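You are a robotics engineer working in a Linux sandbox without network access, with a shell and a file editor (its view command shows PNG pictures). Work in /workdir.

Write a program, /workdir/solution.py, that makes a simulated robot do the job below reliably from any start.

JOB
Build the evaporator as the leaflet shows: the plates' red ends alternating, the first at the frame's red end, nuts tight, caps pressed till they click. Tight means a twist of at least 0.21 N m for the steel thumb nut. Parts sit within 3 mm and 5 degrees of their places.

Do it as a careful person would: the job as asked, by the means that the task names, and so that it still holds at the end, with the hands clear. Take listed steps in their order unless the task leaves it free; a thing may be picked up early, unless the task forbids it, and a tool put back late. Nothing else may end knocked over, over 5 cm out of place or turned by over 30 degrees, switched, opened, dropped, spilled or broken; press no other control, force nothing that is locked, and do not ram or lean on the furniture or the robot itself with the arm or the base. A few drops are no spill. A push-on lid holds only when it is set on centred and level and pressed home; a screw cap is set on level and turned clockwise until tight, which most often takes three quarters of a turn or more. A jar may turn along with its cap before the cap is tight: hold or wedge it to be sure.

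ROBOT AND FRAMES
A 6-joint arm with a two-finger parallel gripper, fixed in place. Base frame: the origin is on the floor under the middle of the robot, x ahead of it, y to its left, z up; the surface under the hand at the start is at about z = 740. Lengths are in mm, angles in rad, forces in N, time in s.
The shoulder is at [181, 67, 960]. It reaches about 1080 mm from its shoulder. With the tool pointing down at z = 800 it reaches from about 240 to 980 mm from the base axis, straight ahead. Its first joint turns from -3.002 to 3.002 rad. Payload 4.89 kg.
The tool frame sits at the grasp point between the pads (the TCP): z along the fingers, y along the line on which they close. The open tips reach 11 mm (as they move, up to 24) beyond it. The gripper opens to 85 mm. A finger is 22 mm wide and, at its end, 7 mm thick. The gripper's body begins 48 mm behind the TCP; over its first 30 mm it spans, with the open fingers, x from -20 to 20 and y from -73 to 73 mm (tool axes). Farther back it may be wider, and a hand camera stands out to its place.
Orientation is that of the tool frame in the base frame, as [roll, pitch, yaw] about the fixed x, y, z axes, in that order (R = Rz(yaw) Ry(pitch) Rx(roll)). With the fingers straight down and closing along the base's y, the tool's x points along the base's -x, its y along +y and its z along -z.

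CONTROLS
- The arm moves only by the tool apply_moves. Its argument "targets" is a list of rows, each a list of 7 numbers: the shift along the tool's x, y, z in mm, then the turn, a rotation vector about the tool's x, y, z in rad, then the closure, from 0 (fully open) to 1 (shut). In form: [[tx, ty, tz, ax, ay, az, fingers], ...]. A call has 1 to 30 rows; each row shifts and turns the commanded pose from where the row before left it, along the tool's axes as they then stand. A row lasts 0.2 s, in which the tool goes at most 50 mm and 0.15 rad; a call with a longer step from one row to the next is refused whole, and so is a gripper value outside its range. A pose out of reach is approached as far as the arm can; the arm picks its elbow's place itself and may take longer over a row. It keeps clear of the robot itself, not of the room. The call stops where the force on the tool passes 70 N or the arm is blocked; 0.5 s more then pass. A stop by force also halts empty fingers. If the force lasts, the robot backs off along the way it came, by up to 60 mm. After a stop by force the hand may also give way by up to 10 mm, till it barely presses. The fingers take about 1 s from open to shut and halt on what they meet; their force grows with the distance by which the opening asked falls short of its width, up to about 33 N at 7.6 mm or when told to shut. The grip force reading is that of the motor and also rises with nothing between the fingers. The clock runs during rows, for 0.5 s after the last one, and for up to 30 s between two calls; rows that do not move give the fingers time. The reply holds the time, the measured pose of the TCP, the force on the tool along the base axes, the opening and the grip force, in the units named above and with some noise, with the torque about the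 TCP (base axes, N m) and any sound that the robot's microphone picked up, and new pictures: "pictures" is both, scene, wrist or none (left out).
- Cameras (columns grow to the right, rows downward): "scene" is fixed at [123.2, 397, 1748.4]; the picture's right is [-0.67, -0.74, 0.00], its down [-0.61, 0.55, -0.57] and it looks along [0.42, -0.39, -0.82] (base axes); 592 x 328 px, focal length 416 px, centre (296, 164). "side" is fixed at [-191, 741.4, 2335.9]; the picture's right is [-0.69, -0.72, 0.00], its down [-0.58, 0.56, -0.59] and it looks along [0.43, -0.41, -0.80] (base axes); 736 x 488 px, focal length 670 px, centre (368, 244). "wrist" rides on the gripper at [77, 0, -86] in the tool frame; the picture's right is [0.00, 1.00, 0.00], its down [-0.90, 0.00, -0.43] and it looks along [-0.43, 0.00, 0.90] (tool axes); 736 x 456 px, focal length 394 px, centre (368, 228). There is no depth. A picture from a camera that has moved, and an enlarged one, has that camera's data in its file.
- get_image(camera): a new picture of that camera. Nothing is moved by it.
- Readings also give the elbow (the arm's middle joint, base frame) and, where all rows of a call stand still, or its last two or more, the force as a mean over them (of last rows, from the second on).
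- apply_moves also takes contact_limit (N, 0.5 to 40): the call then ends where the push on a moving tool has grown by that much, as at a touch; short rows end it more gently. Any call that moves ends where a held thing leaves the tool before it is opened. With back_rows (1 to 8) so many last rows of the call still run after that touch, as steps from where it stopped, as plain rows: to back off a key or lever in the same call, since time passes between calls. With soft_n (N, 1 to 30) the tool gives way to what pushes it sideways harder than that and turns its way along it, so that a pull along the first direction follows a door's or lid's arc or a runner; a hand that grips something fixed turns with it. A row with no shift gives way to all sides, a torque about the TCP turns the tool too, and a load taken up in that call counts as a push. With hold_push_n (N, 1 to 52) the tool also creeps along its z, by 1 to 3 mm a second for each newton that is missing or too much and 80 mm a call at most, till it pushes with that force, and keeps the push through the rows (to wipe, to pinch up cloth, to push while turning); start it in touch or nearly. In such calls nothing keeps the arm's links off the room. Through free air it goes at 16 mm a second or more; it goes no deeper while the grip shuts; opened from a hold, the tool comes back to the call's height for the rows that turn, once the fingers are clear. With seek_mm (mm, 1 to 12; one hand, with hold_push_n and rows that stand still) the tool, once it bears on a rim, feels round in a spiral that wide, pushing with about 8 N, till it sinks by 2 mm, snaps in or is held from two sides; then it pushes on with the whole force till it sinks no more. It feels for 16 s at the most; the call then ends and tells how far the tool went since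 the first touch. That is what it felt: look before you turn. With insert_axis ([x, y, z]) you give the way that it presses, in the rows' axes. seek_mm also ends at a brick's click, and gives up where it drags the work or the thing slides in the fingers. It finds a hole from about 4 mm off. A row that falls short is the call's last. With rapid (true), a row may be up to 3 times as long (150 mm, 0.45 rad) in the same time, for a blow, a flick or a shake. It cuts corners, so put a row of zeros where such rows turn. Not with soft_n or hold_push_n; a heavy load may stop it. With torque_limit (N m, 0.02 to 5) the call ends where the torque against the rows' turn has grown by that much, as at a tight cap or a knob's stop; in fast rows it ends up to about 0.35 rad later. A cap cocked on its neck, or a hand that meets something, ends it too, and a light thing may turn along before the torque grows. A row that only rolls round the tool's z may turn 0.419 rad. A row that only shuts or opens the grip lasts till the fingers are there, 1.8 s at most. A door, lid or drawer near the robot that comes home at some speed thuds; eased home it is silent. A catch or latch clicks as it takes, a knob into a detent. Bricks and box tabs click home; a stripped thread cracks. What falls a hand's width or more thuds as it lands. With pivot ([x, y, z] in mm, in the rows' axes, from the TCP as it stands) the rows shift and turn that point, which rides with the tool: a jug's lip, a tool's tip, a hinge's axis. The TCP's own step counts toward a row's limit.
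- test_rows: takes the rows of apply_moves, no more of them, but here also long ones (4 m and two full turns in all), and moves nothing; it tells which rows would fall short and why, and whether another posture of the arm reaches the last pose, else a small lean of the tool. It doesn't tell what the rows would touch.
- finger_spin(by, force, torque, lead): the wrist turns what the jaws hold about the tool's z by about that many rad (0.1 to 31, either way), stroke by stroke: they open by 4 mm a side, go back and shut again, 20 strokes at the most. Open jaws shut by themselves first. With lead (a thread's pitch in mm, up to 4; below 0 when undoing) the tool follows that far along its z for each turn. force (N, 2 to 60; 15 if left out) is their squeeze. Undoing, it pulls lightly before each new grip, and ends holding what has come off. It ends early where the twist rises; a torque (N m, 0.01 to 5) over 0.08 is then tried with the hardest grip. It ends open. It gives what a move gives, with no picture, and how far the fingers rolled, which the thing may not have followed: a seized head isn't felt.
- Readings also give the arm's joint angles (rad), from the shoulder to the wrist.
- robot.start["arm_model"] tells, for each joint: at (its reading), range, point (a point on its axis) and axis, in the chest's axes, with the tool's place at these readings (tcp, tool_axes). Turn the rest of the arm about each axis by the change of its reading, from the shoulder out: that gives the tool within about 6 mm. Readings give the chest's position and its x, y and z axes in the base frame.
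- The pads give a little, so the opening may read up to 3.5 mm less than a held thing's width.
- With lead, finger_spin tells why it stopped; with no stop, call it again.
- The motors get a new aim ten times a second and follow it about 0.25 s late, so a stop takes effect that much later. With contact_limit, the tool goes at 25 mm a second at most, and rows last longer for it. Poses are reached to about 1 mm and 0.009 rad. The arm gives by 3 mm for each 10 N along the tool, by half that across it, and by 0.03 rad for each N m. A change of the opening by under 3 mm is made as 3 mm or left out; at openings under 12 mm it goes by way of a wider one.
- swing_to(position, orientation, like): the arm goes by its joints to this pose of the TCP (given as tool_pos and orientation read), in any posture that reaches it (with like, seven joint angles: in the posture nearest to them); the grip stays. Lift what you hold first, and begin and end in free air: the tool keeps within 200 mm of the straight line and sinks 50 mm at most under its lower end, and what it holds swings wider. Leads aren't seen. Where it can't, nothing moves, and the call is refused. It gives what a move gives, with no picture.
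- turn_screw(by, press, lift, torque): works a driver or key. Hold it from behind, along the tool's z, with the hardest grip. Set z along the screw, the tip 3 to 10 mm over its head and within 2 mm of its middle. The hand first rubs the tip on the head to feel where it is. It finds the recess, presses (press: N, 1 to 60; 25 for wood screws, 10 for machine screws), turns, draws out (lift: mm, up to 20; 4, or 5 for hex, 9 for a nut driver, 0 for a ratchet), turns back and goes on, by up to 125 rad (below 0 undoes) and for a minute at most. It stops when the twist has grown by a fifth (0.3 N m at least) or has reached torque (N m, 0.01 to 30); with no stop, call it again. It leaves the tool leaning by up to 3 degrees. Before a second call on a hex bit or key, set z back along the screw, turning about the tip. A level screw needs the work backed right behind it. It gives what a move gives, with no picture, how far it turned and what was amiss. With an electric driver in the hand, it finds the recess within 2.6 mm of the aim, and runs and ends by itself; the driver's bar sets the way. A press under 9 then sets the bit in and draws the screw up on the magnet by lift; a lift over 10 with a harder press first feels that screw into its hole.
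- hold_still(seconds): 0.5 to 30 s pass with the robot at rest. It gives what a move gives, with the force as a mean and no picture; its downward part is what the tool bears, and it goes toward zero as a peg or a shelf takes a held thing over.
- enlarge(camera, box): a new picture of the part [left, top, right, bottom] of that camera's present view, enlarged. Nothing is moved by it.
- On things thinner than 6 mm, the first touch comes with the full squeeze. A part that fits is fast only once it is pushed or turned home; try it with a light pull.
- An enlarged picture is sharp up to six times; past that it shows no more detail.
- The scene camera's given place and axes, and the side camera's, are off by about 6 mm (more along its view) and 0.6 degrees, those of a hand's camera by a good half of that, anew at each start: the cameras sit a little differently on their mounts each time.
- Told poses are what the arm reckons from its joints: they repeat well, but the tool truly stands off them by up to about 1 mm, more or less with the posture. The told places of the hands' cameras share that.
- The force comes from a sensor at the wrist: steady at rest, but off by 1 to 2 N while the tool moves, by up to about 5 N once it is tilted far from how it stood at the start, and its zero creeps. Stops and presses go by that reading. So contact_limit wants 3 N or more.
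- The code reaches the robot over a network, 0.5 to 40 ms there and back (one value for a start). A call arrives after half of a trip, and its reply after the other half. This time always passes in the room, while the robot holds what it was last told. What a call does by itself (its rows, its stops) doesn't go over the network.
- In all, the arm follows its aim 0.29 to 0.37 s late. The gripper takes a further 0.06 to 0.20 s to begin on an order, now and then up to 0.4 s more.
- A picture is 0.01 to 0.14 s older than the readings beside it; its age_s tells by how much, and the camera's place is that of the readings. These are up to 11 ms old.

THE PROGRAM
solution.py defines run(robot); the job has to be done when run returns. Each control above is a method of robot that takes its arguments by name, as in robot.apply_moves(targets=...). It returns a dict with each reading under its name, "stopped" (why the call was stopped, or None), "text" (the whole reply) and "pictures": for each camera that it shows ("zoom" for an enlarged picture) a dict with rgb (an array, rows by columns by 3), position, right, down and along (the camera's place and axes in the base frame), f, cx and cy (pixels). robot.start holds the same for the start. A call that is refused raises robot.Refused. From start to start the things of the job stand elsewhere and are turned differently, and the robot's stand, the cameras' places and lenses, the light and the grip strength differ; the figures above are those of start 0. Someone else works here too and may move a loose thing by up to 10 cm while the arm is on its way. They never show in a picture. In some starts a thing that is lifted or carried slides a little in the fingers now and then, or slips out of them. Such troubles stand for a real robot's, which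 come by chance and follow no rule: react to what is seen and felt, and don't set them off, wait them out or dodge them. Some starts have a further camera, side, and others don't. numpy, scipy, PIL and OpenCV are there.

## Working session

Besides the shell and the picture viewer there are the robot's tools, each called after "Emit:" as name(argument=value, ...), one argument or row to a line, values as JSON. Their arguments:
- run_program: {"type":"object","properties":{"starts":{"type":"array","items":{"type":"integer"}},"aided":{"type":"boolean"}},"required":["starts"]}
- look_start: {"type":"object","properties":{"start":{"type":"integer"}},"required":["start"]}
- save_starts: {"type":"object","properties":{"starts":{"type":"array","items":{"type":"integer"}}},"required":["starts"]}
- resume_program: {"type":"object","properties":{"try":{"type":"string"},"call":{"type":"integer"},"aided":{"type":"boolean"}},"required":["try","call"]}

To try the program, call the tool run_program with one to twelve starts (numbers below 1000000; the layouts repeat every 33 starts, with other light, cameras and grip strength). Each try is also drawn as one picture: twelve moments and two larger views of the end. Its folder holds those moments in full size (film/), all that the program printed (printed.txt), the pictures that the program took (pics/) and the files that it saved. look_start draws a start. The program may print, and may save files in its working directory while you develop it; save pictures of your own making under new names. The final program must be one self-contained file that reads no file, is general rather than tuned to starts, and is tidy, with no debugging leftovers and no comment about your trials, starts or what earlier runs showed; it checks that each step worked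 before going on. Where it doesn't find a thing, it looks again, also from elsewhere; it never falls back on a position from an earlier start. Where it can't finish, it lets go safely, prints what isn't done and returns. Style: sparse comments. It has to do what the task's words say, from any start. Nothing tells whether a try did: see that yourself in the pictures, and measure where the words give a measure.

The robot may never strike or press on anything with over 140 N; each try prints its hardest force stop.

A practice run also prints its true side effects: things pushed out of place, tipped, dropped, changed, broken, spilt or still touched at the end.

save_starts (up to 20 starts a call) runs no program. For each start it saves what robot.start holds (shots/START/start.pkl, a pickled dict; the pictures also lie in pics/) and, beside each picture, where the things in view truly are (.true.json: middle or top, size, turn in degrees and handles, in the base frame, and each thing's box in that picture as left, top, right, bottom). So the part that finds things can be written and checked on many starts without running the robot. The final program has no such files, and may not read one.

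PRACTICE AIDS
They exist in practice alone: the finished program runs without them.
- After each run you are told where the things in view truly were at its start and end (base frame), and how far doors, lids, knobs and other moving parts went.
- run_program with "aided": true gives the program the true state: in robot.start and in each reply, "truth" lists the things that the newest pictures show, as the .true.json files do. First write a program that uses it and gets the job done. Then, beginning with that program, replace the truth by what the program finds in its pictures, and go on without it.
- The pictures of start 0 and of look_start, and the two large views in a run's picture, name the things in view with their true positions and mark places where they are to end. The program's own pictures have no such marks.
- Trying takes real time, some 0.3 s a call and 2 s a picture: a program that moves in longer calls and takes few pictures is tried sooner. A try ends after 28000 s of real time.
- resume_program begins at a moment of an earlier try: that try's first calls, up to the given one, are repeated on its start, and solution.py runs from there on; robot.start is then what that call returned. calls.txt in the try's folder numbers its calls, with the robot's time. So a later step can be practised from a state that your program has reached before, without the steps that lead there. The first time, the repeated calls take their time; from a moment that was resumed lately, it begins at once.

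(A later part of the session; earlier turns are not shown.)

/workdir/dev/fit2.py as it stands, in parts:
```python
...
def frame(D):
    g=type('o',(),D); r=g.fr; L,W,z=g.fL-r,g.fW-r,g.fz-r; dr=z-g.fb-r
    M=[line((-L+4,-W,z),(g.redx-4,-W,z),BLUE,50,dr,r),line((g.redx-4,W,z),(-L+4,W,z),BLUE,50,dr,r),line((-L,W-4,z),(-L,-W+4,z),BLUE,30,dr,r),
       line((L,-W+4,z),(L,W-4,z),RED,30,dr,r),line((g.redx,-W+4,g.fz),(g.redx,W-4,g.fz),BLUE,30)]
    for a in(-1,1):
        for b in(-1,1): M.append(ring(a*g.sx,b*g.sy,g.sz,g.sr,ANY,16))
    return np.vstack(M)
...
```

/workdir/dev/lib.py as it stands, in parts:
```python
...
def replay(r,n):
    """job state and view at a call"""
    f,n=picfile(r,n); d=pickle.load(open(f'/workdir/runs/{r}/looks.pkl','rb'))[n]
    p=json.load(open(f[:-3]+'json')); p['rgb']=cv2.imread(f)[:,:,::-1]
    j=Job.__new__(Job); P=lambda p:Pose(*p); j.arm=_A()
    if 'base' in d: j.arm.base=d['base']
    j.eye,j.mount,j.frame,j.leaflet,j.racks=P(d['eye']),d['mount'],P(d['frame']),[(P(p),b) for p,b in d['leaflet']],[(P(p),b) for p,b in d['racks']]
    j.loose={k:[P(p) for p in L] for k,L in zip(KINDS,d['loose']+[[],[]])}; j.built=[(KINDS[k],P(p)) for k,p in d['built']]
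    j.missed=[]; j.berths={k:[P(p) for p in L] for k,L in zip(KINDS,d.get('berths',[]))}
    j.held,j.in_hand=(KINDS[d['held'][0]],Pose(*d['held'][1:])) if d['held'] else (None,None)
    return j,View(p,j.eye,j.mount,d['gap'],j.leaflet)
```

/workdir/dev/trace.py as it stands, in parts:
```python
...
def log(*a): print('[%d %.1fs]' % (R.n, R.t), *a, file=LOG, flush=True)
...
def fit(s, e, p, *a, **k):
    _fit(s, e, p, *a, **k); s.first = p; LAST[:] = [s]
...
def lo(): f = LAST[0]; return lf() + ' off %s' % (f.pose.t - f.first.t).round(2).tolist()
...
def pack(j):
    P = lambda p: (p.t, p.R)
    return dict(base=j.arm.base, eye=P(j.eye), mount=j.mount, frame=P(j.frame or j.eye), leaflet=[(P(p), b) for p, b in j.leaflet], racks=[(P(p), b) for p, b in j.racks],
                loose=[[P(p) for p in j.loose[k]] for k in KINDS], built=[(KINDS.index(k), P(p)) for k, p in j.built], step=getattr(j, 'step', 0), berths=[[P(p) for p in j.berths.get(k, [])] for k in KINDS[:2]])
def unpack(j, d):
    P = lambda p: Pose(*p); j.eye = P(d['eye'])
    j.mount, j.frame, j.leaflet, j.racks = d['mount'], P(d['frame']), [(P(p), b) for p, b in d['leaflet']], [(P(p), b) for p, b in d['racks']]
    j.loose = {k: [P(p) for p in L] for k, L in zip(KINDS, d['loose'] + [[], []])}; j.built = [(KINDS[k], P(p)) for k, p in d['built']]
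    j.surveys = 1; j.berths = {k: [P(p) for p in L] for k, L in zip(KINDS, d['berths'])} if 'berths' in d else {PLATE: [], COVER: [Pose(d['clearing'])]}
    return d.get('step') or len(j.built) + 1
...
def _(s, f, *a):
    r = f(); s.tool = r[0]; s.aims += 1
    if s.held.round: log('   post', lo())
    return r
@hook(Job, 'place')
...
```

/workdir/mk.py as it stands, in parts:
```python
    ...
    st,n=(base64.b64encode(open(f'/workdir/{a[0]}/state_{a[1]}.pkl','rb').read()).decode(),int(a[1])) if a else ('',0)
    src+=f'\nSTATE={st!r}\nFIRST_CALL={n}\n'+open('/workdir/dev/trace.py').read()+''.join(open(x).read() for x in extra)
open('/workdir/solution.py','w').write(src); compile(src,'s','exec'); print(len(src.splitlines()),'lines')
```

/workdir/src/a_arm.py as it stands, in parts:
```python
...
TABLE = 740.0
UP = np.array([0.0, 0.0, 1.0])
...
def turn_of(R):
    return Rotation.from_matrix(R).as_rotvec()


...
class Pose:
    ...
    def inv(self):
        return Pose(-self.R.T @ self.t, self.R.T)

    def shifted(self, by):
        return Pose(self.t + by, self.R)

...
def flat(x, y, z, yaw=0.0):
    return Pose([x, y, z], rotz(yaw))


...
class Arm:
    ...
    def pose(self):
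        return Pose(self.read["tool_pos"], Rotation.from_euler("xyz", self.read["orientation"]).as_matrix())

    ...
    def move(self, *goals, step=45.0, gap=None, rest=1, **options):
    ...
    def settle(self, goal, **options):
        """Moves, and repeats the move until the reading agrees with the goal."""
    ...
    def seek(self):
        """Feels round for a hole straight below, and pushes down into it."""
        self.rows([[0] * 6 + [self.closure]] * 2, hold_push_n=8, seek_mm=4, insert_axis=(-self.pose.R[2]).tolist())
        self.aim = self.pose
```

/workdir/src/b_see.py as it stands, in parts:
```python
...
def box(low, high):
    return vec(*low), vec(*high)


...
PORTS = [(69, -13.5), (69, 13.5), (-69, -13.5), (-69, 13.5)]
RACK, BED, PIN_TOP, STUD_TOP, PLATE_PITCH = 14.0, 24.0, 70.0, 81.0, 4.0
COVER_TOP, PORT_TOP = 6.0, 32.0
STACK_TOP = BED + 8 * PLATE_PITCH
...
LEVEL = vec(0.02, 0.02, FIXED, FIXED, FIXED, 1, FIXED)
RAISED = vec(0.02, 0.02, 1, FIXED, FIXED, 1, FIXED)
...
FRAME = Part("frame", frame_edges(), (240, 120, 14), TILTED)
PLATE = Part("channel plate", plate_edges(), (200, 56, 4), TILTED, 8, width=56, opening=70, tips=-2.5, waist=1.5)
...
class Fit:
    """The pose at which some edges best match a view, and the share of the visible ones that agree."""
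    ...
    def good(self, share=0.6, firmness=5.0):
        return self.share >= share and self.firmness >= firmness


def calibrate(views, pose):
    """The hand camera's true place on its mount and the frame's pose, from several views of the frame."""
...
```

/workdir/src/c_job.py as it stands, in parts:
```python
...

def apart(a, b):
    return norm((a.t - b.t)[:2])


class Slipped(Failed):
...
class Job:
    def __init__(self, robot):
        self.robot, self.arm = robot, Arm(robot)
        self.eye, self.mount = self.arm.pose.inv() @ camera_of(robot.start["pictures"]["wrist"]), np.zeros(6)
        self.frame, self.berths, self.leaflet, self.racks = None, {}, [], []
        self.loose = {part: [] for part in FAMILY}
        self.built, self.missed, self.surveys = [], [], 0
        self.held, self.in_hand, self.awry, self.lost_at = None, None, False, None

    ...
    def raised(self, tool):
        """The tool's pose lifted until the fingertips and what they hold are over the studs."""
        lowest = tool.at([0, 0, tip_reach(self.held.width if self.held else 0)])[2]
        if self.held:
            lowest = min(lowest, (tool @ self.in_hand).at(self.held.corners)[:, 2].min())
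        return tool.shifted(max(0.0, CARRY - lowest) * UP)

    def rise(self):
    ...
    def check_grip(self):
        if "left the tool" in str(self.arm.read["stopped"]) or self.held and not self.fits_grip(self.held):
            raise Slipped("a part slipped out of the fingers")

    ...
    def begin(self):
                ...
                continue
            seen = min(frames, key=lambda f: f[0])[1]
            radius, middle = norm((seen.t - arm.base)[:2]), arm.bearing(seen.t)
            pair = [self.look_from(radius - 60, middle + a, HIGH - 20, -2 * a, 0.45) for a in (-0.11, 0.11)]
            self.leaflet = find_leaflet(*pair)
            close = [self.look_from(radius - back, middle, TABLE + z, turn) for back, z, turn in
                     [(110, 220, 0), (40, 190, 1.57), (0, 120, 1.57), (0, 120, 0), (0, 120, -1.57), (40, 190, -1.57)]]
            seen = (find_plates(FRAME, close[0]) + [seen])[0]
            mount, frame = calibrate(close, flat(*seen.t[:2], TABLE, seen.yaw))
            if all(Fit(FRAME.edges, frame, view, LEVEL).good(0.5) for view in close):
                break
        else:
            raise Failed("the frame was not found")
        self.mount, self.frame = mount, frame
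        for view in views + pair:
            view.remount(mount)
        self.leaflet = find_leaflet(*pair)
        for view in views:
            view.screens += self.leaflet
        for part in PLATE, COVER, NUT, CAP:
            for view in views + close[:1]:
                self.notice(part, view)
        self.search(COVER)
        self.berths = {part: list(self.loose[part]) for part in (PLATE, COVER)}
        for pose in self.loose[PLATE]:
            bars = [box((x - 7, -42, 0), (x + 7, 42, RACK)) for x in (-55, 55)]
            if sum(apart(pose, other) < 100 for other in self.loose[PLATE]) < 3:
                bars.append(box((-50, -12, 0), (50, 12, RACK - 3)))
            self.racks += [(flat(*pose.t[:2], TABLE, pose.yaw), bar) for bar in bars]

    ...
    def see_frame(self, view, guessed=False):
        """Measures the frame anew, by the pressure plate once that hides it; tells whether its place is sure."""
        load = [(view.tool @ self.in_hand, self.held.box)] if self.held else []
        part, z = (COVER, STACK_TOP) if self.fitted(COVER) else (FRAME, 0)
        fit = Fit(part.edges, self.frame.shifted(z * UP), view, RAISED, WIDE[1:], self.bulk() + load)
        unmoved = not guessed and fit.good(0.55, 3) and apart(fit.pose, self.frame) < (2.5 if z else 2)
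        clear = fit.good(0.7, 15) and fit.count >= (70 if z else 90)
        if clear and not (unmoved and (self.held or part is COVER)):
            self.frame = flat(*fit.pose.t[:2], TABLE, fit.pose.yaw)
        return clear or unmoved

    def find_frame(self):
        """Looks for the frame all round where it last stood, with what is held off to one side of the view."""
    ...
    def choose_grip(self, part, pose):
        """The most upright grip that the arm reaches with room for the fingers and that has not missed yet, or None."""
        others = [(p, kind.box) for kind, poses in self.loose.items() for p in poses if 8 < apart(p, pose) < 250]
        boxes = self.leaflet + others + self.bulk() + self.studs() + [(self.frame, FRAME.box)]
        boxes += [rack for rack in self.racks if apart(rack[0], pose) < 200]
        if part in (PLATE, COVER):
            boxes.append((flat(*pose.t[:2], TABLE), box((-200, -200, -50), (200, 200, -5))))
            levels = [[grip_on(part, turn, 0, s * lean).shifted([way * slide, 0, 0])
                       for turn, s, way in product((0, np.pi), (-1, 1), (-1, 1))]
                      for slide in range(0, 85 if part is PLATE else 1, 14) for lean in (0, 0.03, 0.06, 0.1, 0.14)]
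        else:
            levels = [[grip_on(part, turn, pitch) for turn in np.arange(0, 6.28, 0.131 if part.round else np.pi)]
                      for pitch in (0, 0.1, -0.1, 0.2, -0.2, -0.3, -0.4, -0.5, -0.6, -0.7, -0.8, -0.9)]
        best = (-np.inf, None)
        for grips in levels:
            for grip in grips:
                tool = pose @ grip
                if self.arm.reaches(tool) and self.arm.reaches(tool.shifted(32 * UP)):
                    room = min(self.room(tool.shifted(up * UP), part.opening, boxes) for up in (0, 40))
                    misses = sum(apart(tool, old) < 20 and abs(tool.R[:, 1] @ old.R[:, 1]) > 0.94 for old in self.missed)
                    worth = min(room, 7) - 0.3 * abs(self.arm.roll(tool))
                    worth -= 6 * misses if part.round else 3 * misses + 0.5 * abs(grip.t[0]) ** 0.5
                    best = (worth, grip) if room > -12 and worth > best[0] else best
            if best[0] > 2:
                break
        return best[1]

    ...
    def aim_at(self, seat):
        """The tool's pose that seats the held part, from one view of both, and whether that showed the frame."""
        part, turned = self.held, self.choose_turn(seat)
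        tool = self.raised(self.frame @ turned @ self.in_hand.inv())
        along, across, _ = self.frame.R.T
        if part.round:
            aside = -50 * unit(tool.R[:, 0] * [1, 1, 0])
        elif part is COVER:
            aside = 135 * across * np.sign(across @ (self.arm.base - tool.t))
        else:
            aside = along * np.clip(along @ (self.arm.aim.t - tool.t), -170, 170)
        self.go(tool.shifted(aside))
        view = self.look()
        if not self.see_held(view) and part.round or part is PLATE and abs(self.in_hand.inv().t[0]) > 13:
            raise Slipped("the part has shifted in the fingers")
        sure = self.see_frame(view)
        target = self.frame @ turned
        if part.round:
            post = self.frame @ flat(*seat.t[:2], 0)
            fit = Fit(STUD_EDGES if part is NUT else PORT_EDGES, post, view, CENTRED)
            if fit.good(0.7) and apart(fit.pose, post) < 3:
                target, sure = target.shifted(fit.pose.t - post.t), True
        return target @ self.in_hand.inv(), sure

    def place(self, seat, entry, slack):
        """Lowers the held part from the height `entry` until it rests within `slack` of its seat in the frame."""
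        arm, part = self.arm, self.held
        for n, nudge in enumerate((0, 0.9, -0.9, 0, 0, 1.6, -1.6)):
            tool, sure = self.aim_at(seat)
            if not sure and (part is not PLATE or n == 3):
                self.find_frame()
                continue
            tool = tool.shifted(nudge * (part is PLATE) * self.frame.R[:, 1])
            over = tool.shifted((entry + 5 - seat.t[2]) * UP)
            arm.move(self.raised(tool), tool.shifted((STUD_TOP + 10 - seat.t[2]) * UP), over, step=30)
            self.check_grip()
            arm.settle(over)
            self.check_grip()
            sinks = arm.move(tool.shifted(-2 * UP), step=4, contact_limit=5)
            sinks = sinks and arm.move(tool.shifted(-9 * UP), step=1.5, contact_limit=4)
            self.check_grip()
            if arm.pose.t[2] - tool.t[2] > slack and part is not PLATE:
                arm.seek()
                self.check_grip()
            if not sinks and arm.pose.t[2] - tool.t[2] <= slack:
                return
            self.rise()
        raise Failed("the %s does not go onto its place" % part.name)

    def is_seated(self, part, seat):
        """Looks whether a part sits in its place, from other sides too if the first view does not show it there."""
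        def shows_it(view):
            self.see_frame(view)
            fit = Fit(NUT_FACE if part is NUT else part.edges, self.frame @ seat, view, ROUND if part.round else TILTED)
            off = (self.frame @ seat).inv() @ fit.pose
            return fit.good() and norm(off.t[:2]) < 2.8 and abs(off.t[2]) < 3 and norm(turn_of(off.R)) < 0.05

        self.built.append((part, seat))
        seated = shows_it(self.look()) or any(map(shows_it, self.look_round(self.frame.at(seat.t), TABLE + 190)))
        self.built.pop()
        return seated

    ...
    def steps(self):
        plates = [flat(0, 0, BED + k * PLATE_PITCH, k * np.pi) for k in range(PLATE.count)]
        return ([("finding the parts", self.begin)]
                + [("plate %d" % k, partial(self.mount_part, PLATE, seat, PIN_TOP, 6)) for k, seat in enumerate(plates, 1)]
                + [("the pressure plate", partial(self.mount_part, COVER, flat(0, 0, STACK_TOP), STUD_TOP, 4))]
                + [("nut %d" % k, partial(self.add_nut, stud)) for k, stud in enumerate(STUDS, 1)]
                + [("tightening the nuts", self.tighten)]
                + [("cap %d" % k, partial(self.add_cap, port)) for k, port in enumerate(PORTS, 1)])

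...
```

View /workdir/m1.png

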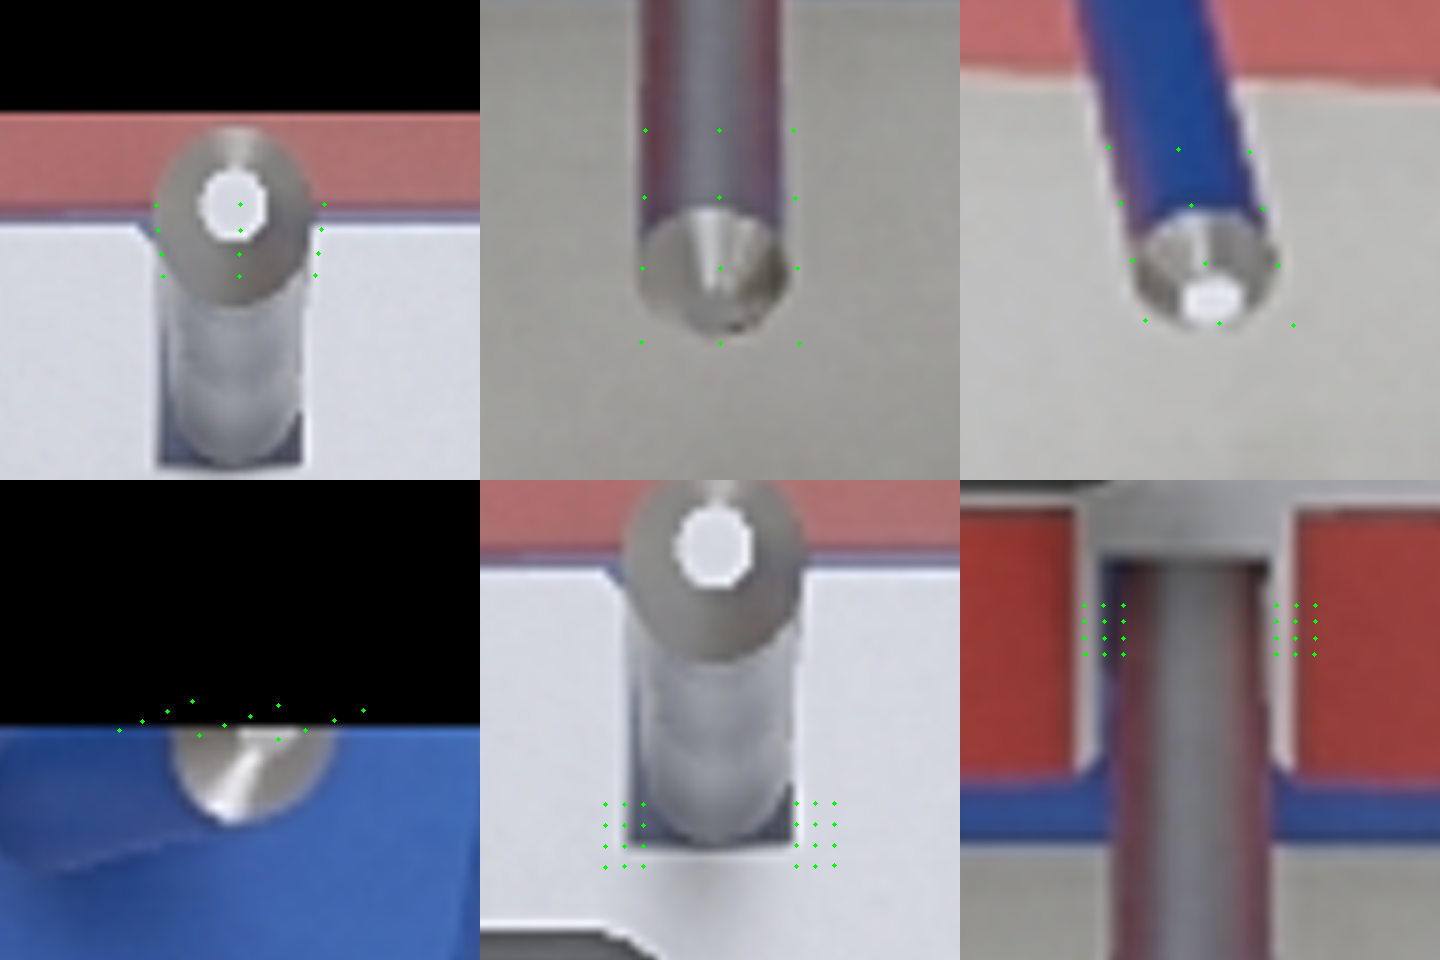

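```bash
cd /workdir && show(){ awk -v a=$2 -v b=$3 '{n=substr($1,2)+0} n>=a&&n<=b' runs/$1/log.txt | cut -c1-${4:-190}; echo; }; show 026_start30 238 268; show 026_start29 227 238; show 026_start33 217 232;  show 026_start28 445 456
```

```text
[240 328.6s]    held True share 1.00 n 83 firm 14 z 740.2 moved [0.68, 0.06, 0.07] [ 0.2  0.2 -0. ] gap 12.1
[241 330.5s]  take -> True share 1.00 n 83 firm 14 z 740.2 gap 12.1 lean 0.01 roll 1.36
[243 331.8s]    held True share 0.94 n 78 firm 14 z 850.1 moved [0.01, -0.12, 0.66] [-0.5  0.1 -0. ] gap 12.1
[243 331.8s]    frame True share 0.71 n 15 firm 5 z 740.0 off [0.63, 0.19, 0.02] moved [0.0, 0.0] -0.0
[246 337.6s]    ! {'contact_limit': 5} [602.9, -525.5, 834.2] F [0.8, -0.4, -3.0] gap 12.1 stopped in row 9: the force on the tool changed by as much a {}
[247 343.4s]    ! {'hold_push_n': 8, 'seek_mm': 4} [603.1, -523.1, 834.2] F [0.9, -2.5, -4.0] gap 12.1 stopped in row 2: it sank and bears again, or is held from t {}
[250 346.2s]    held True share 0.71 n 60 firm 11 z 848.3 moved [0.13, -0.55, -1.51] [-2.1  0.2  0. ] gap 12.1
[250 346.2s]    frame True share 0.71 n 15 firm 4 z 740.0 off [0.57, 0.25, -0.04] moved [0.0, 0.0] -0.0
[254 352.9s]    ! {'contact_limit': 5} [603.0, -526.0, 835.2] F [0.3, -0.7, -4.3] gap 12.1 stopped in row 9: the force on the tool changed by as much a {}
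[258 373.3s]    held True share 0.73 n 62 firm 9 z 851.5 moved [0.02, -0.45, 2.71] [-1.3  0.6  0. ] gap 12.1
[258 373.3s]    frame True share 0.64 n 14 firm 4 z 740.0 off [1.23, -0.15, 0.05] moved [0.0, 0.0] -0.0
[262 379.2s]    ! {'contact_limit': 5} [603.0, -526.1, 848.4] F [2.3, 1.9, -5.4] gap 12.1 stopped in row 4: the force on the tool changed by as much a {}
[265 400.8s]    ! {} [512.9, -427.7, 879.5] F [0.6, 0.5, 0.0] gap 0.0 stopped in row 5: the held thing left the tool; the commande {'heard': 'thud'}
[265 400.8s] SLIPPED pressure plate gap 0.0 [ 512.9 -427.7  879.5]
[268 404.4s] PUT ASIDE at [ 513.  -427.7  879.3]

[227 303.9s]    held True share 1.00 n 98 firm 24 z 740.4 moved [-0.36, -0.31, 0.03] [-0.1  0.1 -0.1] gap 12.0
[228 305.8s]  take -> True share 1.00 n 98 firm 24 z 740.4 gap 12.0 lean 0.00 roll 1.06
[230 307.1s]    held True share 0.96 n 94 firm 24 z 849.2 moved [0.05, -0.02, 0.02] [-0.1 -0.1 -0. ] gap 12.0
[230 307.1s]    frame True share 0.80 n 16 firm 5 z 740.0 off [0.92, 0.12, 0.03] moved [0.0, 0.0] 0.0
[233 312.6s]    ! {'contact_limit': 5} [389.4, -534.3, 836.9] F [0.0, -0.4, -6.1] gap 12.0 stopped in row 7: the force on the tool changed by as much a {}
[234 319.9s]    ! {'hold_push_n': 8, 'seek_mm': 4} [391.1, -533.1, 828.0] F [-0.7, -2.1, -4.7] gap 12.0 stopped in row 2: it sank and bears again, or is held from t {}
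[234 319.9s]  placed: over by [ 1.4  1.1 -0. ] F [ 0.9 -0.6  2. ]
[237 322.6s]    frame True share 0.97 n 106 firm 24 z 795.9 off [0.95, 1.34, -0.12] moved [0.0, 0.0] 0.0
[237 322.6s]  seated True share 0.97 n 107 firm 25 z 795.9 [-1.5 -0.7 -0.1] r[-0.1 -0.  -0. ]
[237 322.6s] STEP nut 1
[237 322.6s]  take nut [ 563.2 -110.2  740. ] y0.0 tilt0.0

[217 306.7s]  take -> True share 1.00 n 104 firm 23 z 739.9 gap 12.0 lean 0.00 roll 0.97
[219 308.0s]    held True share 0.98 n 102 firm 23 z 849.5 moved [0.0, -0.01, 0.08] [-0. -0. -0.] gap 12.0
[219 308.0s]    frame False share 0.59 n 13 firm 4 z 740.1 off [0.58, 2.19, 0.11] moved [0.0, 0.0] -0.0
[219 308.0s] FIND FRAME
[222 310.3s]    frame False share 0.71 n 48 firm 5 z 740.1 off [3.83, 1.79, 0.06] moved [0.0, 0.0] -0.0
[224 315.7s]    frame True share 0.75 n 45 firm 4 z 740.2 off [0.46, 0.63, 0.21] moved [0.0, 0.0] -0.0
[226 321.1s]    held True share 0.82 n 86 firm 23 z 843.8 moved [0.16, -0.03, -5.44] [-0.1 -0.3 -0. ] gap 12.0
[226 321.1s]    frame True share 0.64 n 16 firm 4 z 740.1 off [-0.11, 0.66, 0.08] moved [0.0, 0.0] -0.0
[229 327.0s]    ! {'contact_limit': 5} [672.4, -92.7, 833.8] F [-0.1, 0.6, -4.2] gap 12.0 stopped in row 9: the force on the tool changed by as much a {}
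[229 327.0s]  placed: over by [ 0.1 -0.3  0.1] F [-0.1  0.6 -4.2]
[232 329.6s]    frame True share 0.98 n 121 firm 26 z 795.9 off [0.2, 0.46, -0.11] moved [0.0, 0.0] -0.0
[232 329.6s]  seated True share 0.97 n 121 firm 26 z 795.9 [-0.4  0.3 -0.1] r[-0.  -0.  -0.3]
[232 329.6s] STEP nut 1
[232 329.6s]  take nut [544.6 369.6 740. ] y0.0 tilt0.0

[445 671.7s]  take -> True share 0.89 n 33 firm 12 z 739.9 gap 26.8 lean 0.50 roll 2.46
[447 675.0s]    held True share 0.97 n 37 firm 15 z 851.3 moved [-0.03, -0.08, -0.22] [ 0. -0.  0.] gap 26.8
[447 675.0s]    frame True share 1.00 n 167 firm 64 z 796.0 off [1.07, 0.24, 0.02] moved [0.0, 0.0] 0.0
[447 675.0s]    post share 0.96 n 22 firm 10 z 740.0 off [0.54, 0.22, 0.0]
[451 680.5s]    ! {'contact_limit': 5} [612.7, -569.1, 847.1] F [2.0, 0.2, 1.2] gap 26.8 stopped in row 4: the force on the tool changed by as much a {}
[452 698.4s]  placed: over by [-1.1  0.1 -2.2] F [ 3.3 -1.4  8.3]
[456 706.6s]    frame True share 1.00 n 105 firm 34 z 796.1 off [0.91, -0.18, 0.13] moved [0.0, 0.0] 0.0
```

```bash
cd /workdir && python - <<'E'
p='src/c_job.py'; s=open(p).read()
def rep(a,b):
    global s
    assert s.count(a)==1,(s.count(a),a); s=s.replace(a,b)
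rep("        self.frame, self.berths, self.leaflet, self.racks = None, {}, [], []\n",
    "        self.frame, self.sightings, self.berths, self.leaflet, self.racks = None, [], {}, [], []\n")
rep('''            if all(Fit(FRAME.edges, frame, view, LEVEL).good(0.5) for view in close):
                break
''','''            fits = [Fit(FRAME.edges, frame, view, RAISED) for view in close]
            if all(fit.good(0.5) and abs(fit.pose.t[2] - TABLE) < 3 for fit in fits):
                break
''')
rep("        self.mount, self.frame = mount, frame\n",
    "        self.mount, self.frame, self.sightings = mount, frame, [(v.tool, fit.pose) for v, fit in zip(close, fits)]\n")
rep('''            self.frame = flat(*fit.pose.t[:2], TABLE, fit.pose.yaw)
        return clear or unmoved
''','''            self.frame = on_table(fit.pose)
        if part is FRAME and fit.good(0.7) and fit.count >= 45:
            self.sightings.append((view.tool, fit.pose))
        return clear or unmoved

    def frame_for(self, tool):
        """The frame as it was last seen with the hand placed like this, so that the camera's errors cancel."""
        alike = (seen for then, seen in reversed(self.sightings)
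                 if apart(then, tool) < 30 and then.R[:, 0] @ tool.R[:, 0] > 0.9 and apart(seen, self.frame) < 2.5)
        return on_table(next(alike, self.frame))
''')
rep('''def apart(a, b):''','''def on_table(pose):
    return flat(*pose.t[:2], TABLE, pose.yaw)


def apart(a, b):''')
rep("calibrate(close, flat(*seen.t[:2], TABLE, seen.yaw))","calibrate(close, on_table(seen))")
rep("[(flat(*pose.t[:2], TABLE, pose.yaw), bar) for bar in bars]","[(on_table(pose), bar) for bar in bars]")
rep("boxes.append((flat(*pose.t[:2], TABLE), box(","boxes.append((on_table(pose), box(")
rep('''        target = self.frame @ turned
        if part.round:
''','''        target = (self.frame if part.round else self.frame_for(tool)) @ turned
        if part.round:
''')
old=s[s.index("        for n, nudge in enumerate("):s.index("    def is_seated")]
rep(old,'''        for n, aside in enumerate((0, 0, 0.8, -0.8, 1.4, -1.4)):
            before = self.in_hand
            tool, sure = self.aim_at(seat)
            if not sure and (part.round or n == 2):
                self.find_frame()
                continue
            if part is PLATE:
                # A pin that has stopped the plate has tipped that end up; the next try keeps away from it.
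                tipped = np.sign(turn_of(before.R.T @ self.in_hand.R)[1])
                tool = tool.shifted((tool @ self.in_hand).R @ [min(0.4 * n, 1.2) * tipped, aside, 0])
            over = tool.shifted((entry + 5 - seat.t[2]) * UP)
            arm.move(self.raised(tool), tool.shifted((STUD_TOP + 10 - seat.t[2]) * UP), over, step=30)
            self.check_grip()
            arm.settle(over)
            self.check_grip()
            sinks = arm.move(tool.shifted(-2 * UP), step=4, contact_limit=5)
            sinks = sinks and arm.move(tool.shifted(-9 * UP), step=1.5, contact_limit=4)
            self.check_grip()
            if arm.pose.t[2] - tool.t[2] > slack and sure and part is not PLATE:
                arm.seek()
                self.check_grip()
            if not sinks and arm.pose.t[2] - tool.t[2] <= slack:
                return
            self.rise()
        raise Slipped("the %s does not go onto its place as it is held" % part.name)

''')
rep("flat(0, 0, STACK_TOP), STUD_TOP, 4))","flat(0, 0, STACK_TOP), STUD_TOP, 11))")
open(p,'w').write(s)
p='src/b_see.py'; s=open(p).read()
rep("14.0, 24.0, 70.0, 81.0, 4.0","14.0, 24.0, 73.5, 81.0, 4.0")
open(p,'w').write(s)
p='dev/trace.py'; s=open(p).read()
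rep("    return dict(base=j.arm.base,","    return dict(sightings=[(P(a), P(b)) for a, b in j.sightings], base=j.arm.base,")
rep("    j.surveys = 1;","    j.sightings = [(P(a), P(b)) for a, b in d.get('sightings', [])]; j.surveys = 1;")
rep('''    if s.held.round: log('   post', lo())''','''    if s.held.round: log('   post', lo())
    else: log('   for', (s.frame.inv() @ s.frame_for(r[0])).t[:2].round(2).tolist())''')
open(p,'w').write(s)
p='dev/lib.py'; s=open(p).read()
rep("    j.missed=[];","    j.sightings=[]; j.missed=[];")
open(p,'w').write(s)
E
cat > dev/x5.py <<'E'

LAST_STEP = 10
E
python mk.py dev/x5.py; show(){ awk -v a=$2 -v b=$3 '{n=substr($1,2)+0} n>=a&&n<=b' runs/$1/log.txt | cut -c1-${4:-190}; echo; }; show 026_start31 757 812; show 026_start29 438 446;  show 026_start29 1000 1010
```

```text
1518 lines
[757 1143.4s]  take -> True share 1.00 n 31 firm 8 z 740.0 gap 21.3 lean 0.00 roll -0.03
[759 1146.7s]    held True share 0.81 n 25 firm 5 z 849.8 moved [-0.1, 0.0, -0.19] [-0. -0.  0.] gap 21.3
[759 1146.7s]    frame True share 0.99 n 73 firm 27 z 795.4 off [-0.69, 0.26, -0.58] moved [0.0, 0.0] -0.0
[759 1146.7s]    post share 1.00 n 32 firm 16 z 740.0 off [0.23, -0.14, 0.0]
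[763 1152.3s]    ! {'contact_limit': 5} [494.9, -388.3, 856.6] F [0.0, 0.9, -0.8] gap 21.3 stopped in row 5: the force on the tool changed by as much a {}
[764 1154.8s]    ! {'hold_push_n': 8, 'seek_mm': 4} [495.0, -387.9, 843.7] F [0.6, 0.2, 0.9] gap 21.3 stopped in row 2: it sank and bears again, or is held from t {'heard': 'snap'}
[764 1154.8s]  placed: over by [-0.4  0.6 -0.1] F [-0.3  1.4  3.4]
[765 1157.2s]    ! {'contact_limit': 17} [494.9, -387.9, 843.6] F [0.4, 0.4, 0.4] gap 21.3 stopped in row 9: the force on the tool changed by as much a {}
[768 1160.0s]    frame True share 0.93 n 50 firm 15 z 794.9 off [-0.89, 0.78, -1.14] moved [0.0, 0.0] -0.0
[768 1160.0s]  seated True share 0.96 n 46 firm 18 z 810.5 [ 0.1  0.4 -0. ] r[ 0. -0.  0.]
[768 1160.0s]  sounds ['snap']
[768 1160.0s] STEP cap 3
[768 1160.0s]  take cap [ 144.8 -790.4  740. ] y-0.0 tilt0.0
[783 1177.2s]    held True share 1.00 n 27 firm 7 z 740.1 moved [0.05, 0.51, -0.0] [-0. -0.  0.] gap 21.3
[784 1179.2s]  take -> True share 1.00 n 27 firm 7 z 740.1 gap 21.3 lean 0.00 roll 0.07
[786 1182.1s]    held True share 0.96 n 26 firm 6 z 850.2 moved [-0.13, 0.0, -0.14] [-0. -0. -0.] gap 21.3
[786 1182.1s]    frame True share 0.85 n 89 firm 33 z 795.0 off [-0.16, 0.37, -1.03] moved [0.0, 0.0] -0.0
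[786 1182.1s]    post share 1.00 n 32 firm 16 z 740.0 off [-0.63, 0.59, 0.0]
[793 1191.1s]    ! {'contact_limit': 5} [426.6, -510.8, 856.7] F [0.0, 0.3, -0.5] gap 21.3 stopped in row 5: the force on the tool changed by as much a {}
[794 1193.5s]    ! {'hold_push_n': 8, 'seek_mm': 4} [425.9, -510.3, 843.2] F [0.0, 0.4, 0.8] gap 21.3 stopped in row 2: it sank and bears again, or is held from t {'heard': 'snap'}
[794 1193.5s]  placed: over by [-0.  -0.1  0.1] F [-0.6  1.1  3.1]
[795 1195.9s]    ! {'contact_limit': 17} [426.0, -510.4, 843.2] F [-0.4, 0.4, 1.6] gap 21.3 stopped in row 9: the force on the tool changed by as much a {}
[798 1198.7s]    frame True share 0.67 n 47 firm 16 z 795.4 off [-0.26, 0.48, -0.65] moved [0.0, 0.0] -0.0
[798 1198.7s]  seated True share 1.00 n 48 firm 19 z 810.5 [-0.   0.8  0. ] r[0. 0. 0.]
[798 1198.7s]  sounds ['snap']
[798 1198.7s] STEP cap 4
[798 1198.7s]  take cap [  98.5 -811.2  740. ] y0.0 tilt0.0
[808 1210.1s]    held True share 1.00 n 31 firm 8 z 740.3 moved [-0.56, 0.96, -0.0] [-0. -0.  0.] gap 21.7
[809 1212.1s]  take -> True share 1.00 n 31 firm 8 z 740.3 gap 21.7 lean 0.00 roll 0.01
[810 1214.4s]    ! {} [368.6, -590.3, 883.2] F [-0.1, 0.6, -0.4] gap 0.0 stopped in row 8: the held thing left the tool; the commande {'heard': 'thud'}
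[810 1214.4s] SLIPPED cap gap 0.0 [ 368.6 -590.3  883.2]

[439 656.9s]    held True share 1.00 n 35 firm 11 z 850.1 moved [-0.02, -0.01, 0.05] [ 0. -0. -0.] gap 27.6
[439 656.9s]    frame True share 0.98 n 122 firm 42 z 796.2 off [0.92, 1.87, 0.15] moved [0.0, 0.0] 0.0
[439 656.9s]    post share 1.00 n 22 firm 10 z 740.0 off [0.36, 0.83, 0.0]
[443 662.3s]    ! {'contact_limit': 5} [338.6, -508.9, 845.4] F [-0.2, -0.2, -0.7] gap 27.6 stopped in row 5: the force on the tool changed by as much a {}
[444 670.2s]    ! {'hold_push_n': 8, 'seek_mm': 4} [338.7, -508.9, 832.5] F [-0.1, -1.4, 0.6] gap 26.8 stopped in row 2: it sank and bears again, or is held from t {}
[444 670.2s]  placed: over by [ 0.5 -0.3 -1.7] F [ 1.2 -0.1  5.5]

[1000 1461.1s]    held True share 1.00 n 26 firm 7 z 739.9 moved [0.2, -0.53, -0.0] [ 0.  0. -0.] gap 21.7
[1001 1463.0s]  take -> True share 1.00 n 26 firm 7 z 739.9 gap 21.7 lean 0.10 roll -0.04
[1003 1465.9s]    held True share 1.00 n 25 firm 6 z 849.7 moved [-0.02, -0.01, 0.15] [0. 0. 0.] gap 21.7
[1003 1465.9s]    frame True share 0.89 n 68 firm 24 z 795.4 off [0.18, 1.87, -0.6] moved [0.0, 0.0] 0.0
[1003 1465.9s]    post share 1.00 n 32 firm 15 z 740.0 off [0.39, 1.49, 0.0]
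[1006 1470.3s]    ! {'contact_limit': 5} [456.3, -509.8, 858.2] F [-0.1, 0.6, -1.3] gap 21.7 stopped in row 5: the force on the tool changed by as much a {}
[1007 1475.3s]    ! {'hold_push_n': 8, 'seek_mm': 4} [457.0, -509.6, 845.3] F [-3.5, 0.1, 0.0] gap 21.7 stopped in row 2: it sank and bears again, or is held from t {'heard': 'snap'}
[1007 1475.3s]  placed: over by [1.1 0.1 1.1] F [-0.5  1.3  5.9]
[1008 1477.9s]    ! {'contact_limit': 17} [457.0, -509.6, 845.3] F [-3.5, 0.1, 0.9] gap 21.3 stopped in row 10: the force on the tool changed by as much  {}
```

Emit:
run_program(
  starts=[25,29,30,58,38,39],
)

```text
start 25: the program ran to its end; ended at 339 s after 250 calls; force stops 0; side effects: none; picture: runs/027_start25/film.png
truly, at the start (base frame, mm): evaporator frame middle [476.0, -538.0, 780.0], turned -145.0 degrees; channel plate middle [501.0, -191.0, 756.0], turned -129.0 degrees; channel plate middle [149.0, -580.0, 756.0], turned -136.0 degrees; channel plate middle [564.0, -245.0, 756.0], turned -130.0 degrees; channel plate middle [207.0, -638.0, 756.0], turned -137.0 degrees; channel plate middle [627.0, -299.0, 756.0], turned -129.0 degrees; channel plate middle [266.0, -697.0, 756.0], turned -136.0 degrees; channel plate middle [690.0, -353.0, 756.0], turned -130.0 degrees; channel plate middle [325.0, -756.0, 756.0], turned -137.0 degrees; blue pressure plate middle [324.0, -422.0, 756.0], turned -148.0 degrees; steel thumb nut middle [610.0, -82.0, 748.0], turned -111.0 degrees; steel thumb nut middle [662.0, -152.0, 748.0], turned -134.0 degrees; steel thumb nut middle [784.0, -130.0, 748.0], turned 32.0 degrees; steel thumb nut middle [787.0, -228.0, 748.0], turned 3.0 degrees; yellow port cap middle [103.0, -729.0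, 749.0], turned -54.0 degrees; yellow port cap middle [192.0, -860.0, 749.0], turned -83.0 degrees
truly, at the end (base frame, mm): evaporator frame middle [476.0, -538.0, 780.0], turned -145.0 degrees; channel plate middle [475.0, -537.0, 766.0], turned -145.0 degrees; channel plate middle [476.0, -538.0, 774.0], turned -144.0 degrees; channel plate middle [475.0, -538.0, 770.0], turned 36.0 degrees; channel plate middle [476.0, -537.0, 782.0], turned -145.0 degrees; channel plate middle [476.0, -538.0, 778.0], turned 36.0 degrees; channel plate middle [475.0, -538.0, 790.0], turned -145.0 degrees; channel plate middle [476.0, -537.0, 786.0], turned 35.0 degrees; channel plate middle [475.0, -537.0, 794.0], turned 36.0 degrees; blue pressure plate middle [475.0, -538.0, 812.0], turned -145.0 degrees; steel thumb nut middle [610.0, -82.0, 748.0], turned -111.0 degrees; steel thumb nut middle [662.0, -152.0, 748.0], turned -134.0 degrees; steel thumb nut middle [784.0, -130.0, 748.0], turned 32.0 degrees; steel thumb nut middle [787.0, -228.0, 748.0], turned 3.0 degrees; yellow port cap middle [103.0, -729.0, 749.0], turned -54.0 degrees; yellow port cap middle [192.0, -860.0, 749.0], turned -83.0 degrees
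The evaporator is built.
250 aims2@102

start 29: the program ran to its end; ended at 407 s after 305 calls; force stops 0; side effects: none; picture: runs/027_start29/film.png
truly, at the start (base frame, mm): evaporator frame middle [390.0, -535.0, 780.0], turned -151.0 degrees; channel plate middle [424.0, -190.0, 756.0], turned -131.0 degrees; channel plate middle [61.0, -607.0, 756.0], turned -134.0 degrees; channel plate middle [485.0, -246.0, 756.0], turned -132.0 degrees; channel plate middle [122.0, -664.0, 756.0], turned -135.0 degrees; channel plate middle [546.0, -302.0, 756.0], turned -131.0 degrees; channel plate middle [183.0, -720.0, 756.0], turned -134.0 degrees; channel plate middle [608.0, -358.0, 756.0], turned -132.0 degrees; channel plate middle [243.0, -777.0, 756.0], turned -135.0 degrees; blue pressure plate middle [285.0, -395.0, 756.0], turned -138.0 degrees; steel thumb nut middle [562.0, -112.0, 748.0], turned 132.0 degrees; steel thumb nut middle [637.0, -197.0, 748.0], turned -4.0 degrees; steel thumb nut middle [746.0, -206.0, 748.0], turned -154.0 degrees; steel thumb nut middle [783.0, -461.0, 748.0], turned 71.0 degrees; yellow port cap middle [52.0, -823.0, 749.0], turned -129.0 degrees; yellow port cap middle [23.0, -790.0, 749.0], turned -106.0 degrees
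truly, at the end (base frame, mm): evaporator frame middle [390.0, -535.0, 780.0], turned -151.0 degrees; channel plate middle [391.0, -535.0, 766.0], turned -151.0 degrees; channel plate middle [390.0, -534.0, 778.0], turned 29.0 degrees; channel plate middle [390.0, -534.0, 770.0], turned 29.0 degrees; channel plate middle [390.0, -534.0, 786.0], turned 29.0 degrees; channel plate middle [390.0, -534.0, 774.0], turned -151.0 degrees; channel plate middle [390.0, -534.0, 790.0], turned -151.0 degrees; channel plate middle [391.0, -535.0, 782.0], turned -151.0 degrees; channel plate middle [390.0, -535.0, 794.0], turned 29.0 degrees; blue pressure plate middle [390.0, -534.0, 812.0], turned -151.0 degrees; steel thumb nut middle [562.0, -112.0, 748.0], turned 132.0 degrees; steel thumb nut middle [637.0, -197.0, 748.0], turned -4.0 degrees; steel thumb nut middle [746.0, -206.0, 748.0], turned -154.0 degrees; steel thumb nut middle [783.0, -461.0, 748.0], turned 71.0 degrees; yellow port cap middle [52.0, -823.0, 749.0], turned -129.0 degrees; yellow port cap middle [23.0, -790.0, 749.0], turned -106.0 degrees
The evaporator is built.
305 slip chann@109 search chann@112+2 slip chann@187 search chann@190+2 slip chann@255 search chann@258+2

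start 30: the program ran to its end; ended at 305 s after 220 calls; force stops 0; side effects: none; picture: runs/027_start30/film.png
truly, at the start (base frame, mm): evaporator frame middle [604.0, -524.0, 780.0], turned -137.0 degrees; channel plate middle [630.0, -195.0, 756.0], turned -134.0 degrees; channel plate middle [297.0, -543.0, 756.0], turned -140.0 degrees; channel plate middle [689.0, -254.0, 756.0], turned -135.0 degrees; channel plate middle [352.0, -606.0, 756.0], turned -141.0 degrees; channel plate middle [747.0, -313.0, 756.0], turned -134.0 degrees; channel plate middle [406.0, -668.0, 756.0], turned -140.0 degrees; channel plate middle [805.0, -373.0, 756.0], turned -135.0 degrees; channel plate middle [461.0, -731.0, 756.0], turned -141.0 degrees; blue pressure plate middle [477.0, -381.0, 756.0], turned -134.0 degrees; steel thumb nut middle [721.0, -87.0, 748.0], turned -110.0 degrees; steel thumb nut middle [806.0, -131.0, 748.0], turned -101.0 degrees; steel thumb nut middle [923.0, -295.0, 748.0], turned 82.0 degrees; steel thumb nut middle [1006.0, -391.0, 748.0], turned -144.0 degrees; yellow port cap middle [155.0, -658.0, 749.0], turned -98.0 degrees; yellow port cap middle [208.0, -707.0, 749.0], turned 43.0 degrees
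truly, at the end (base frame, mm): evaporator frame middle [604.0, -524.0, 780.0], turned -137.0 degrees; channel plate middle [604.0, -524.0, 770.0], turned 43.0 degrees; channel plate middle [604.0, -525.0, 766.0], turned -137.0 degrees; channel plate middle [604.0, -524.0, 778.0], turned 43.0 degrees; channel plate middle [604.0, -525.0, 774.0], turned -137.0 degrees; channel plate middle [604.0, -525.0, 786.0], turned 43.0 degrees; channel plate middle [604.0, -524.0, 782.0], turned -137.0 degrees; channel plate middle [604.0, -525.0, 794.0], turned 43.0 degrees; channel plate middle [604.0, -525.0, 790.0], turned -137.0 degrees; blue pressure plate middle [604.0, -524.0, 812.0], turned -137.0 degrees; steel thumb nut middle [721.0, -87.0, 748.0], turned -110.0 degrees; steel thumb nut middle [806.0, -131.0, 748.0], turned -101.0 degrees; steel thumb nut middle [923.0, -295.0, 748.0], turned 82.0 degrees; steel thumb nut middle [1006.0, -391.0, 748.0], turned -144.0 degrees; yellow port cap middle [155.0, -658.0, 749.0], turned -98.0 degrees; yellow port cap middle [208.0, -707.0, 749.0], turned 43.0 degrees
The evaporator is built.
220

start 58: the program ran to its end; ended at 319 s after 240 calls; force stops 0; side effects: none; picture: runs/027_start58/film.png
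truly, at the start (base frame, mm): evaporator frame middle [476.0, -538.0, 780.0], turned -145.0 degrees; channel plate middle [501.0, -191.0, 756.0], turned -129.0 degrees; channel plate middle [149.0, -580.0, 756.0], turned -136.0 degrees; channel plate middle [564.0, -245.0, 756.0], turned -130.0 degrees; channel plate middle [207.0, -638.0, 756.0], turned -137.0 degrees; channel plate middle [627.0, -299.0, 756.0], turned -129.0 degrees; channel plate middle [266.0, -697.0, 756.0], turned -136.0 degrees; channel plate middle [690.0, -353.0, 756.0], turned -130.0 degrees; channel plate middle [325.0, -756.0, 756.0], turned -137.0 degrees; blue pressure plate middle [324.0, -422.0, 756.0], turned -148.0 degrees; steel thumb nut middle [610.0, -82.0, 748.0], turned -111.0 degrees; steel thumb nut middle [662.0, -152.0, 748.0], turned -134.0 degrees; steel thumb nut middle [784.0, -130.0, 748.0], turned 32.0 degrees; steel thumb nut middle [787.0, -228.0, 748.0], turned 3.0 degrees; yellow port cap middle [103.0, -729.0, 749.0], turned -54.0 degrees; yellow port cap middle [192.0, -860.0, 749.0], turned -83.0 degrees
truly, at the end (base frame, mm): evaporator frame middle [476.0, -538.0, 780.0], turned -145.0 degrees; channel plate middle [477.0, -538.0, 766.0], turned -145.0 degrees; channel plate middle [477.0, -538.0, 774.0], turned -145.0 degrees; channel plate middle [476.0, -537.0, 770.0], turned 35.0 degrees; channel plate middle [476.0, -537.0, 782.0], turned -145.0 degrees; channel plate middle [475.0, -538.0, 778.0], turned 35.0 degrees; channel plate middle [475.0, -538.0, 790.0], turned -145.0 degrees; channel plate middle [476.0, -537.0, 786.0], turned 35.0 degrees; channel plate middle [476.0, -538.0, 794.0], turned 35.0 degrees; blue pressure plate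 middle [476.0, -537.0, 812.0], turned -145.0 degrees; steel thumb nut middle [610.0, -82.0, 748.0], turned -111.0 degrees; steel thumb nut middle [662.0, -152.0, 748.0], turned -134.0 degrees; steel thumb nut middle [784.0, -130.0, 748.0], turned 32.0 degrees; steel thumb nut middle [787.0, -228.0, 748.0], turned 3.0 degrees; yellow port cap middle [103.0, -729.0, 749.0], turned -54.0 degrees; yellow port cap middle [192.0, -860.0, 749.0], turned -83.0 degrees
The evaporator is built.
240 aims2@194

start 38: the program ran to its end; ended at 326 s after 237 calls; force stops 0; side effects: none; picture: runs/027_start38/film.png
truly, at the start (base frame, mm): evaporator frame middle [463.0, -546.0, 780.0], turned -127.0 degrees; channel plate middle [511.0, -217.0, 756.0], turned -132.0 degrees; channel plate middle [145.0, -571.0, 756.0], turned -136.0 degrees; channel plate middle [571.0, -274.0, 756.0], turned -133.0 degrees; channel plate middle [203.0, -630.0, 756.0], turned -137.0 degrees; channel plate middle [632.0, -331.0, 756.0], turned -132.0 degrees; channel plate middle [262.0, -689.0, 756.0], turned -136.0 degrees; channel plate middle [692.0, -388.0, 756.0], turned -133.0 degrees; channel plate middle [320.0, -748.0, 756.0], turned -137.0 degrees; blue pressure plate middle [359.0, -395.0, 756.0], turned -135.0 degrees; steel thumb nut middle [638.0, -50.0, 748.0], turned 66.0 degrees; steel thumb nut middle [712.0, -174.0, 748.0], turned 5.0 degrees; steel thumb nut middle [888.0, -247.0, 748.0], turned -96.0 degrees; steel thumb nut middle [866.0, -402.0, 748.0], turned -179.0 degrees; yellow port cap middle [149.0, -763.0, 749.0], turned 153.0 degrees; yellow port cap middle [80.0, -843.0, 749.0], turned -24.0 degrees
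truly, at the end (base frame, mm): evaporator frame middle [463.0, -546.0, 780.0], turned -127.0 degrees; channel plate middle [464.0, -546.0, 766.0], turned -127.0 degrees; channel plate middle [464.0, -545.0, 770.0], turned 53.0 degrees; channel plate middle [463.0, -545.0, 774.0], turned -127.0 degrees; channel plate middle [463.0, -546.0, 778.0], turned 53.0 degrees; channel plate middle [463.0, -546.0, 782.0], turned -127.0 degrees; channel plate middle [463.0, -547.0, 786.0], turned 53.0 degrees; channel plate middle [462.0, -546.0, 790.0], turned -127.0 degrees; channel plate middle [463.0, -547.0, 794.0], turned 53.0 degrees; blue pressure plate middle [463.0, -546.0, 812.0], turned -127.0 degrees; steel thumb nut middle [638.0, -50.0, 748.0], turned 66.0 degrees; steel thumb nut middle [712.0, -174.0, 748.0], turned 5.0 degrees; steel thumb nut middle [888.0, -247.0, 748.0], turned -96.0 degrees; steel thumb nut middle [866.0, -402.0, 748.0], turned -179.0 degrees; yellow port cap middle [149.0, -763.0, 749.0], turned 153.0 degrees; yellow port cap middle [80.0, -843.0, 749.0], turned -24.0 degrees
The evaporator is built.
237 aims2@145

start 39: the program ran to its end; ended at 340 s after 249 calls; force stops 0; side effects: none; picture: runs/027_start39/film.png
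truly, at the start (base frame, mm): evaporator frame middle [501.0, -438.0, 780.0], turned -147.0 degrees; channel plate middle [539.0, -96.0, 756.0], turned -134.0 degrees; channel plate middle [209.0, -491.0, 756.0], turned -143.0 degrees; channel plate middle [597.0, -156.0, 756.0], turned -135.0 degrees; channel plate middle [261.0, -556.0, 756.0], turned -144.0 degrees; channel plate middle [655.0, -216.0, 756.0], turned -134.0 degrees; channel plate middle [313.0, -621.0, 756.0], turned -143.0 degrees; channel plate middle [712.0, -275.0, 756.0], turned -135.0 degrees; channel plate middle [364.0, -686.0, 756.0], turned -144.0 degrees; blue pressure plate middle [371.0, -301.0, 756.0], turned -129.0 degrees; steel thumb nut middle [742.0, 21.0, 748.0], turned -95.0 degrees; steel thumb nut middle [708.0, -46.0, 748.0], turned 68.0 degrees; steel thumb nut middle [830.0, -182.0, 748.0], turned -94.0 degrees; steel thumb nut middle [798.0, -377.0, 748.0], turned -143.0 degrees; yellow port cap middle [117.0, -626.0, 749.0], turned -68.0 degrees; yellow port cap middle [139.0, -739.0, 749.0], turned -76.0 degrees
truly, at the end (base frame, mm): evaporator frame middle [501.0, -438.0, 780.0], turned -147.0 degrees; channel plate middle [501.0, -438.0, 766.0], turned -147.0 degrees; channel plate middle [501.0, -438.0, 770.0], turned 33.0 degrees; channel plate middle [500.0, -438.0, 774.0], turned -147.0 degrees; channel plate middle [500.0, -438.0, 778.0], turned 33.0 degrees; channel plate middle [500.0, -438.0, 782.0], turned -147.0 degrees; channel plate middle [500.0, -438.0, 786.0], turned 33.0 degrees; channel plate middle [500.0, -438.0, 790.0], turned -147.0 degrees; channel plate middle [500.0, -438.0, 794.0], turned 33.0 degrees; blue pressure plate middle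 [500.0, -438.0, 812.0], turned -147.0 degrees; steel thumb nut middle [742.0, 21.0, 748.0], turned -95.0 degrees; steel thumb nut middle [708.0, -46.0, 748.0], turned 68.0 degrees; steel thumb nut middle [830.0, -182.0, 748.0], turned -94.0 degrees; steel thumb nut middle [798.0, -377.0, 748.0], turned -143.0 degrees; yellow port cap middle [117.0, -626.0, 749.0], turned -68.0 degrees; yellow port cap middle [139.0, -739.0, 749.0], turned -76.0 degrees
The evaporator is built.
249 slip chann@197 search chann@200+2 seek@242
```

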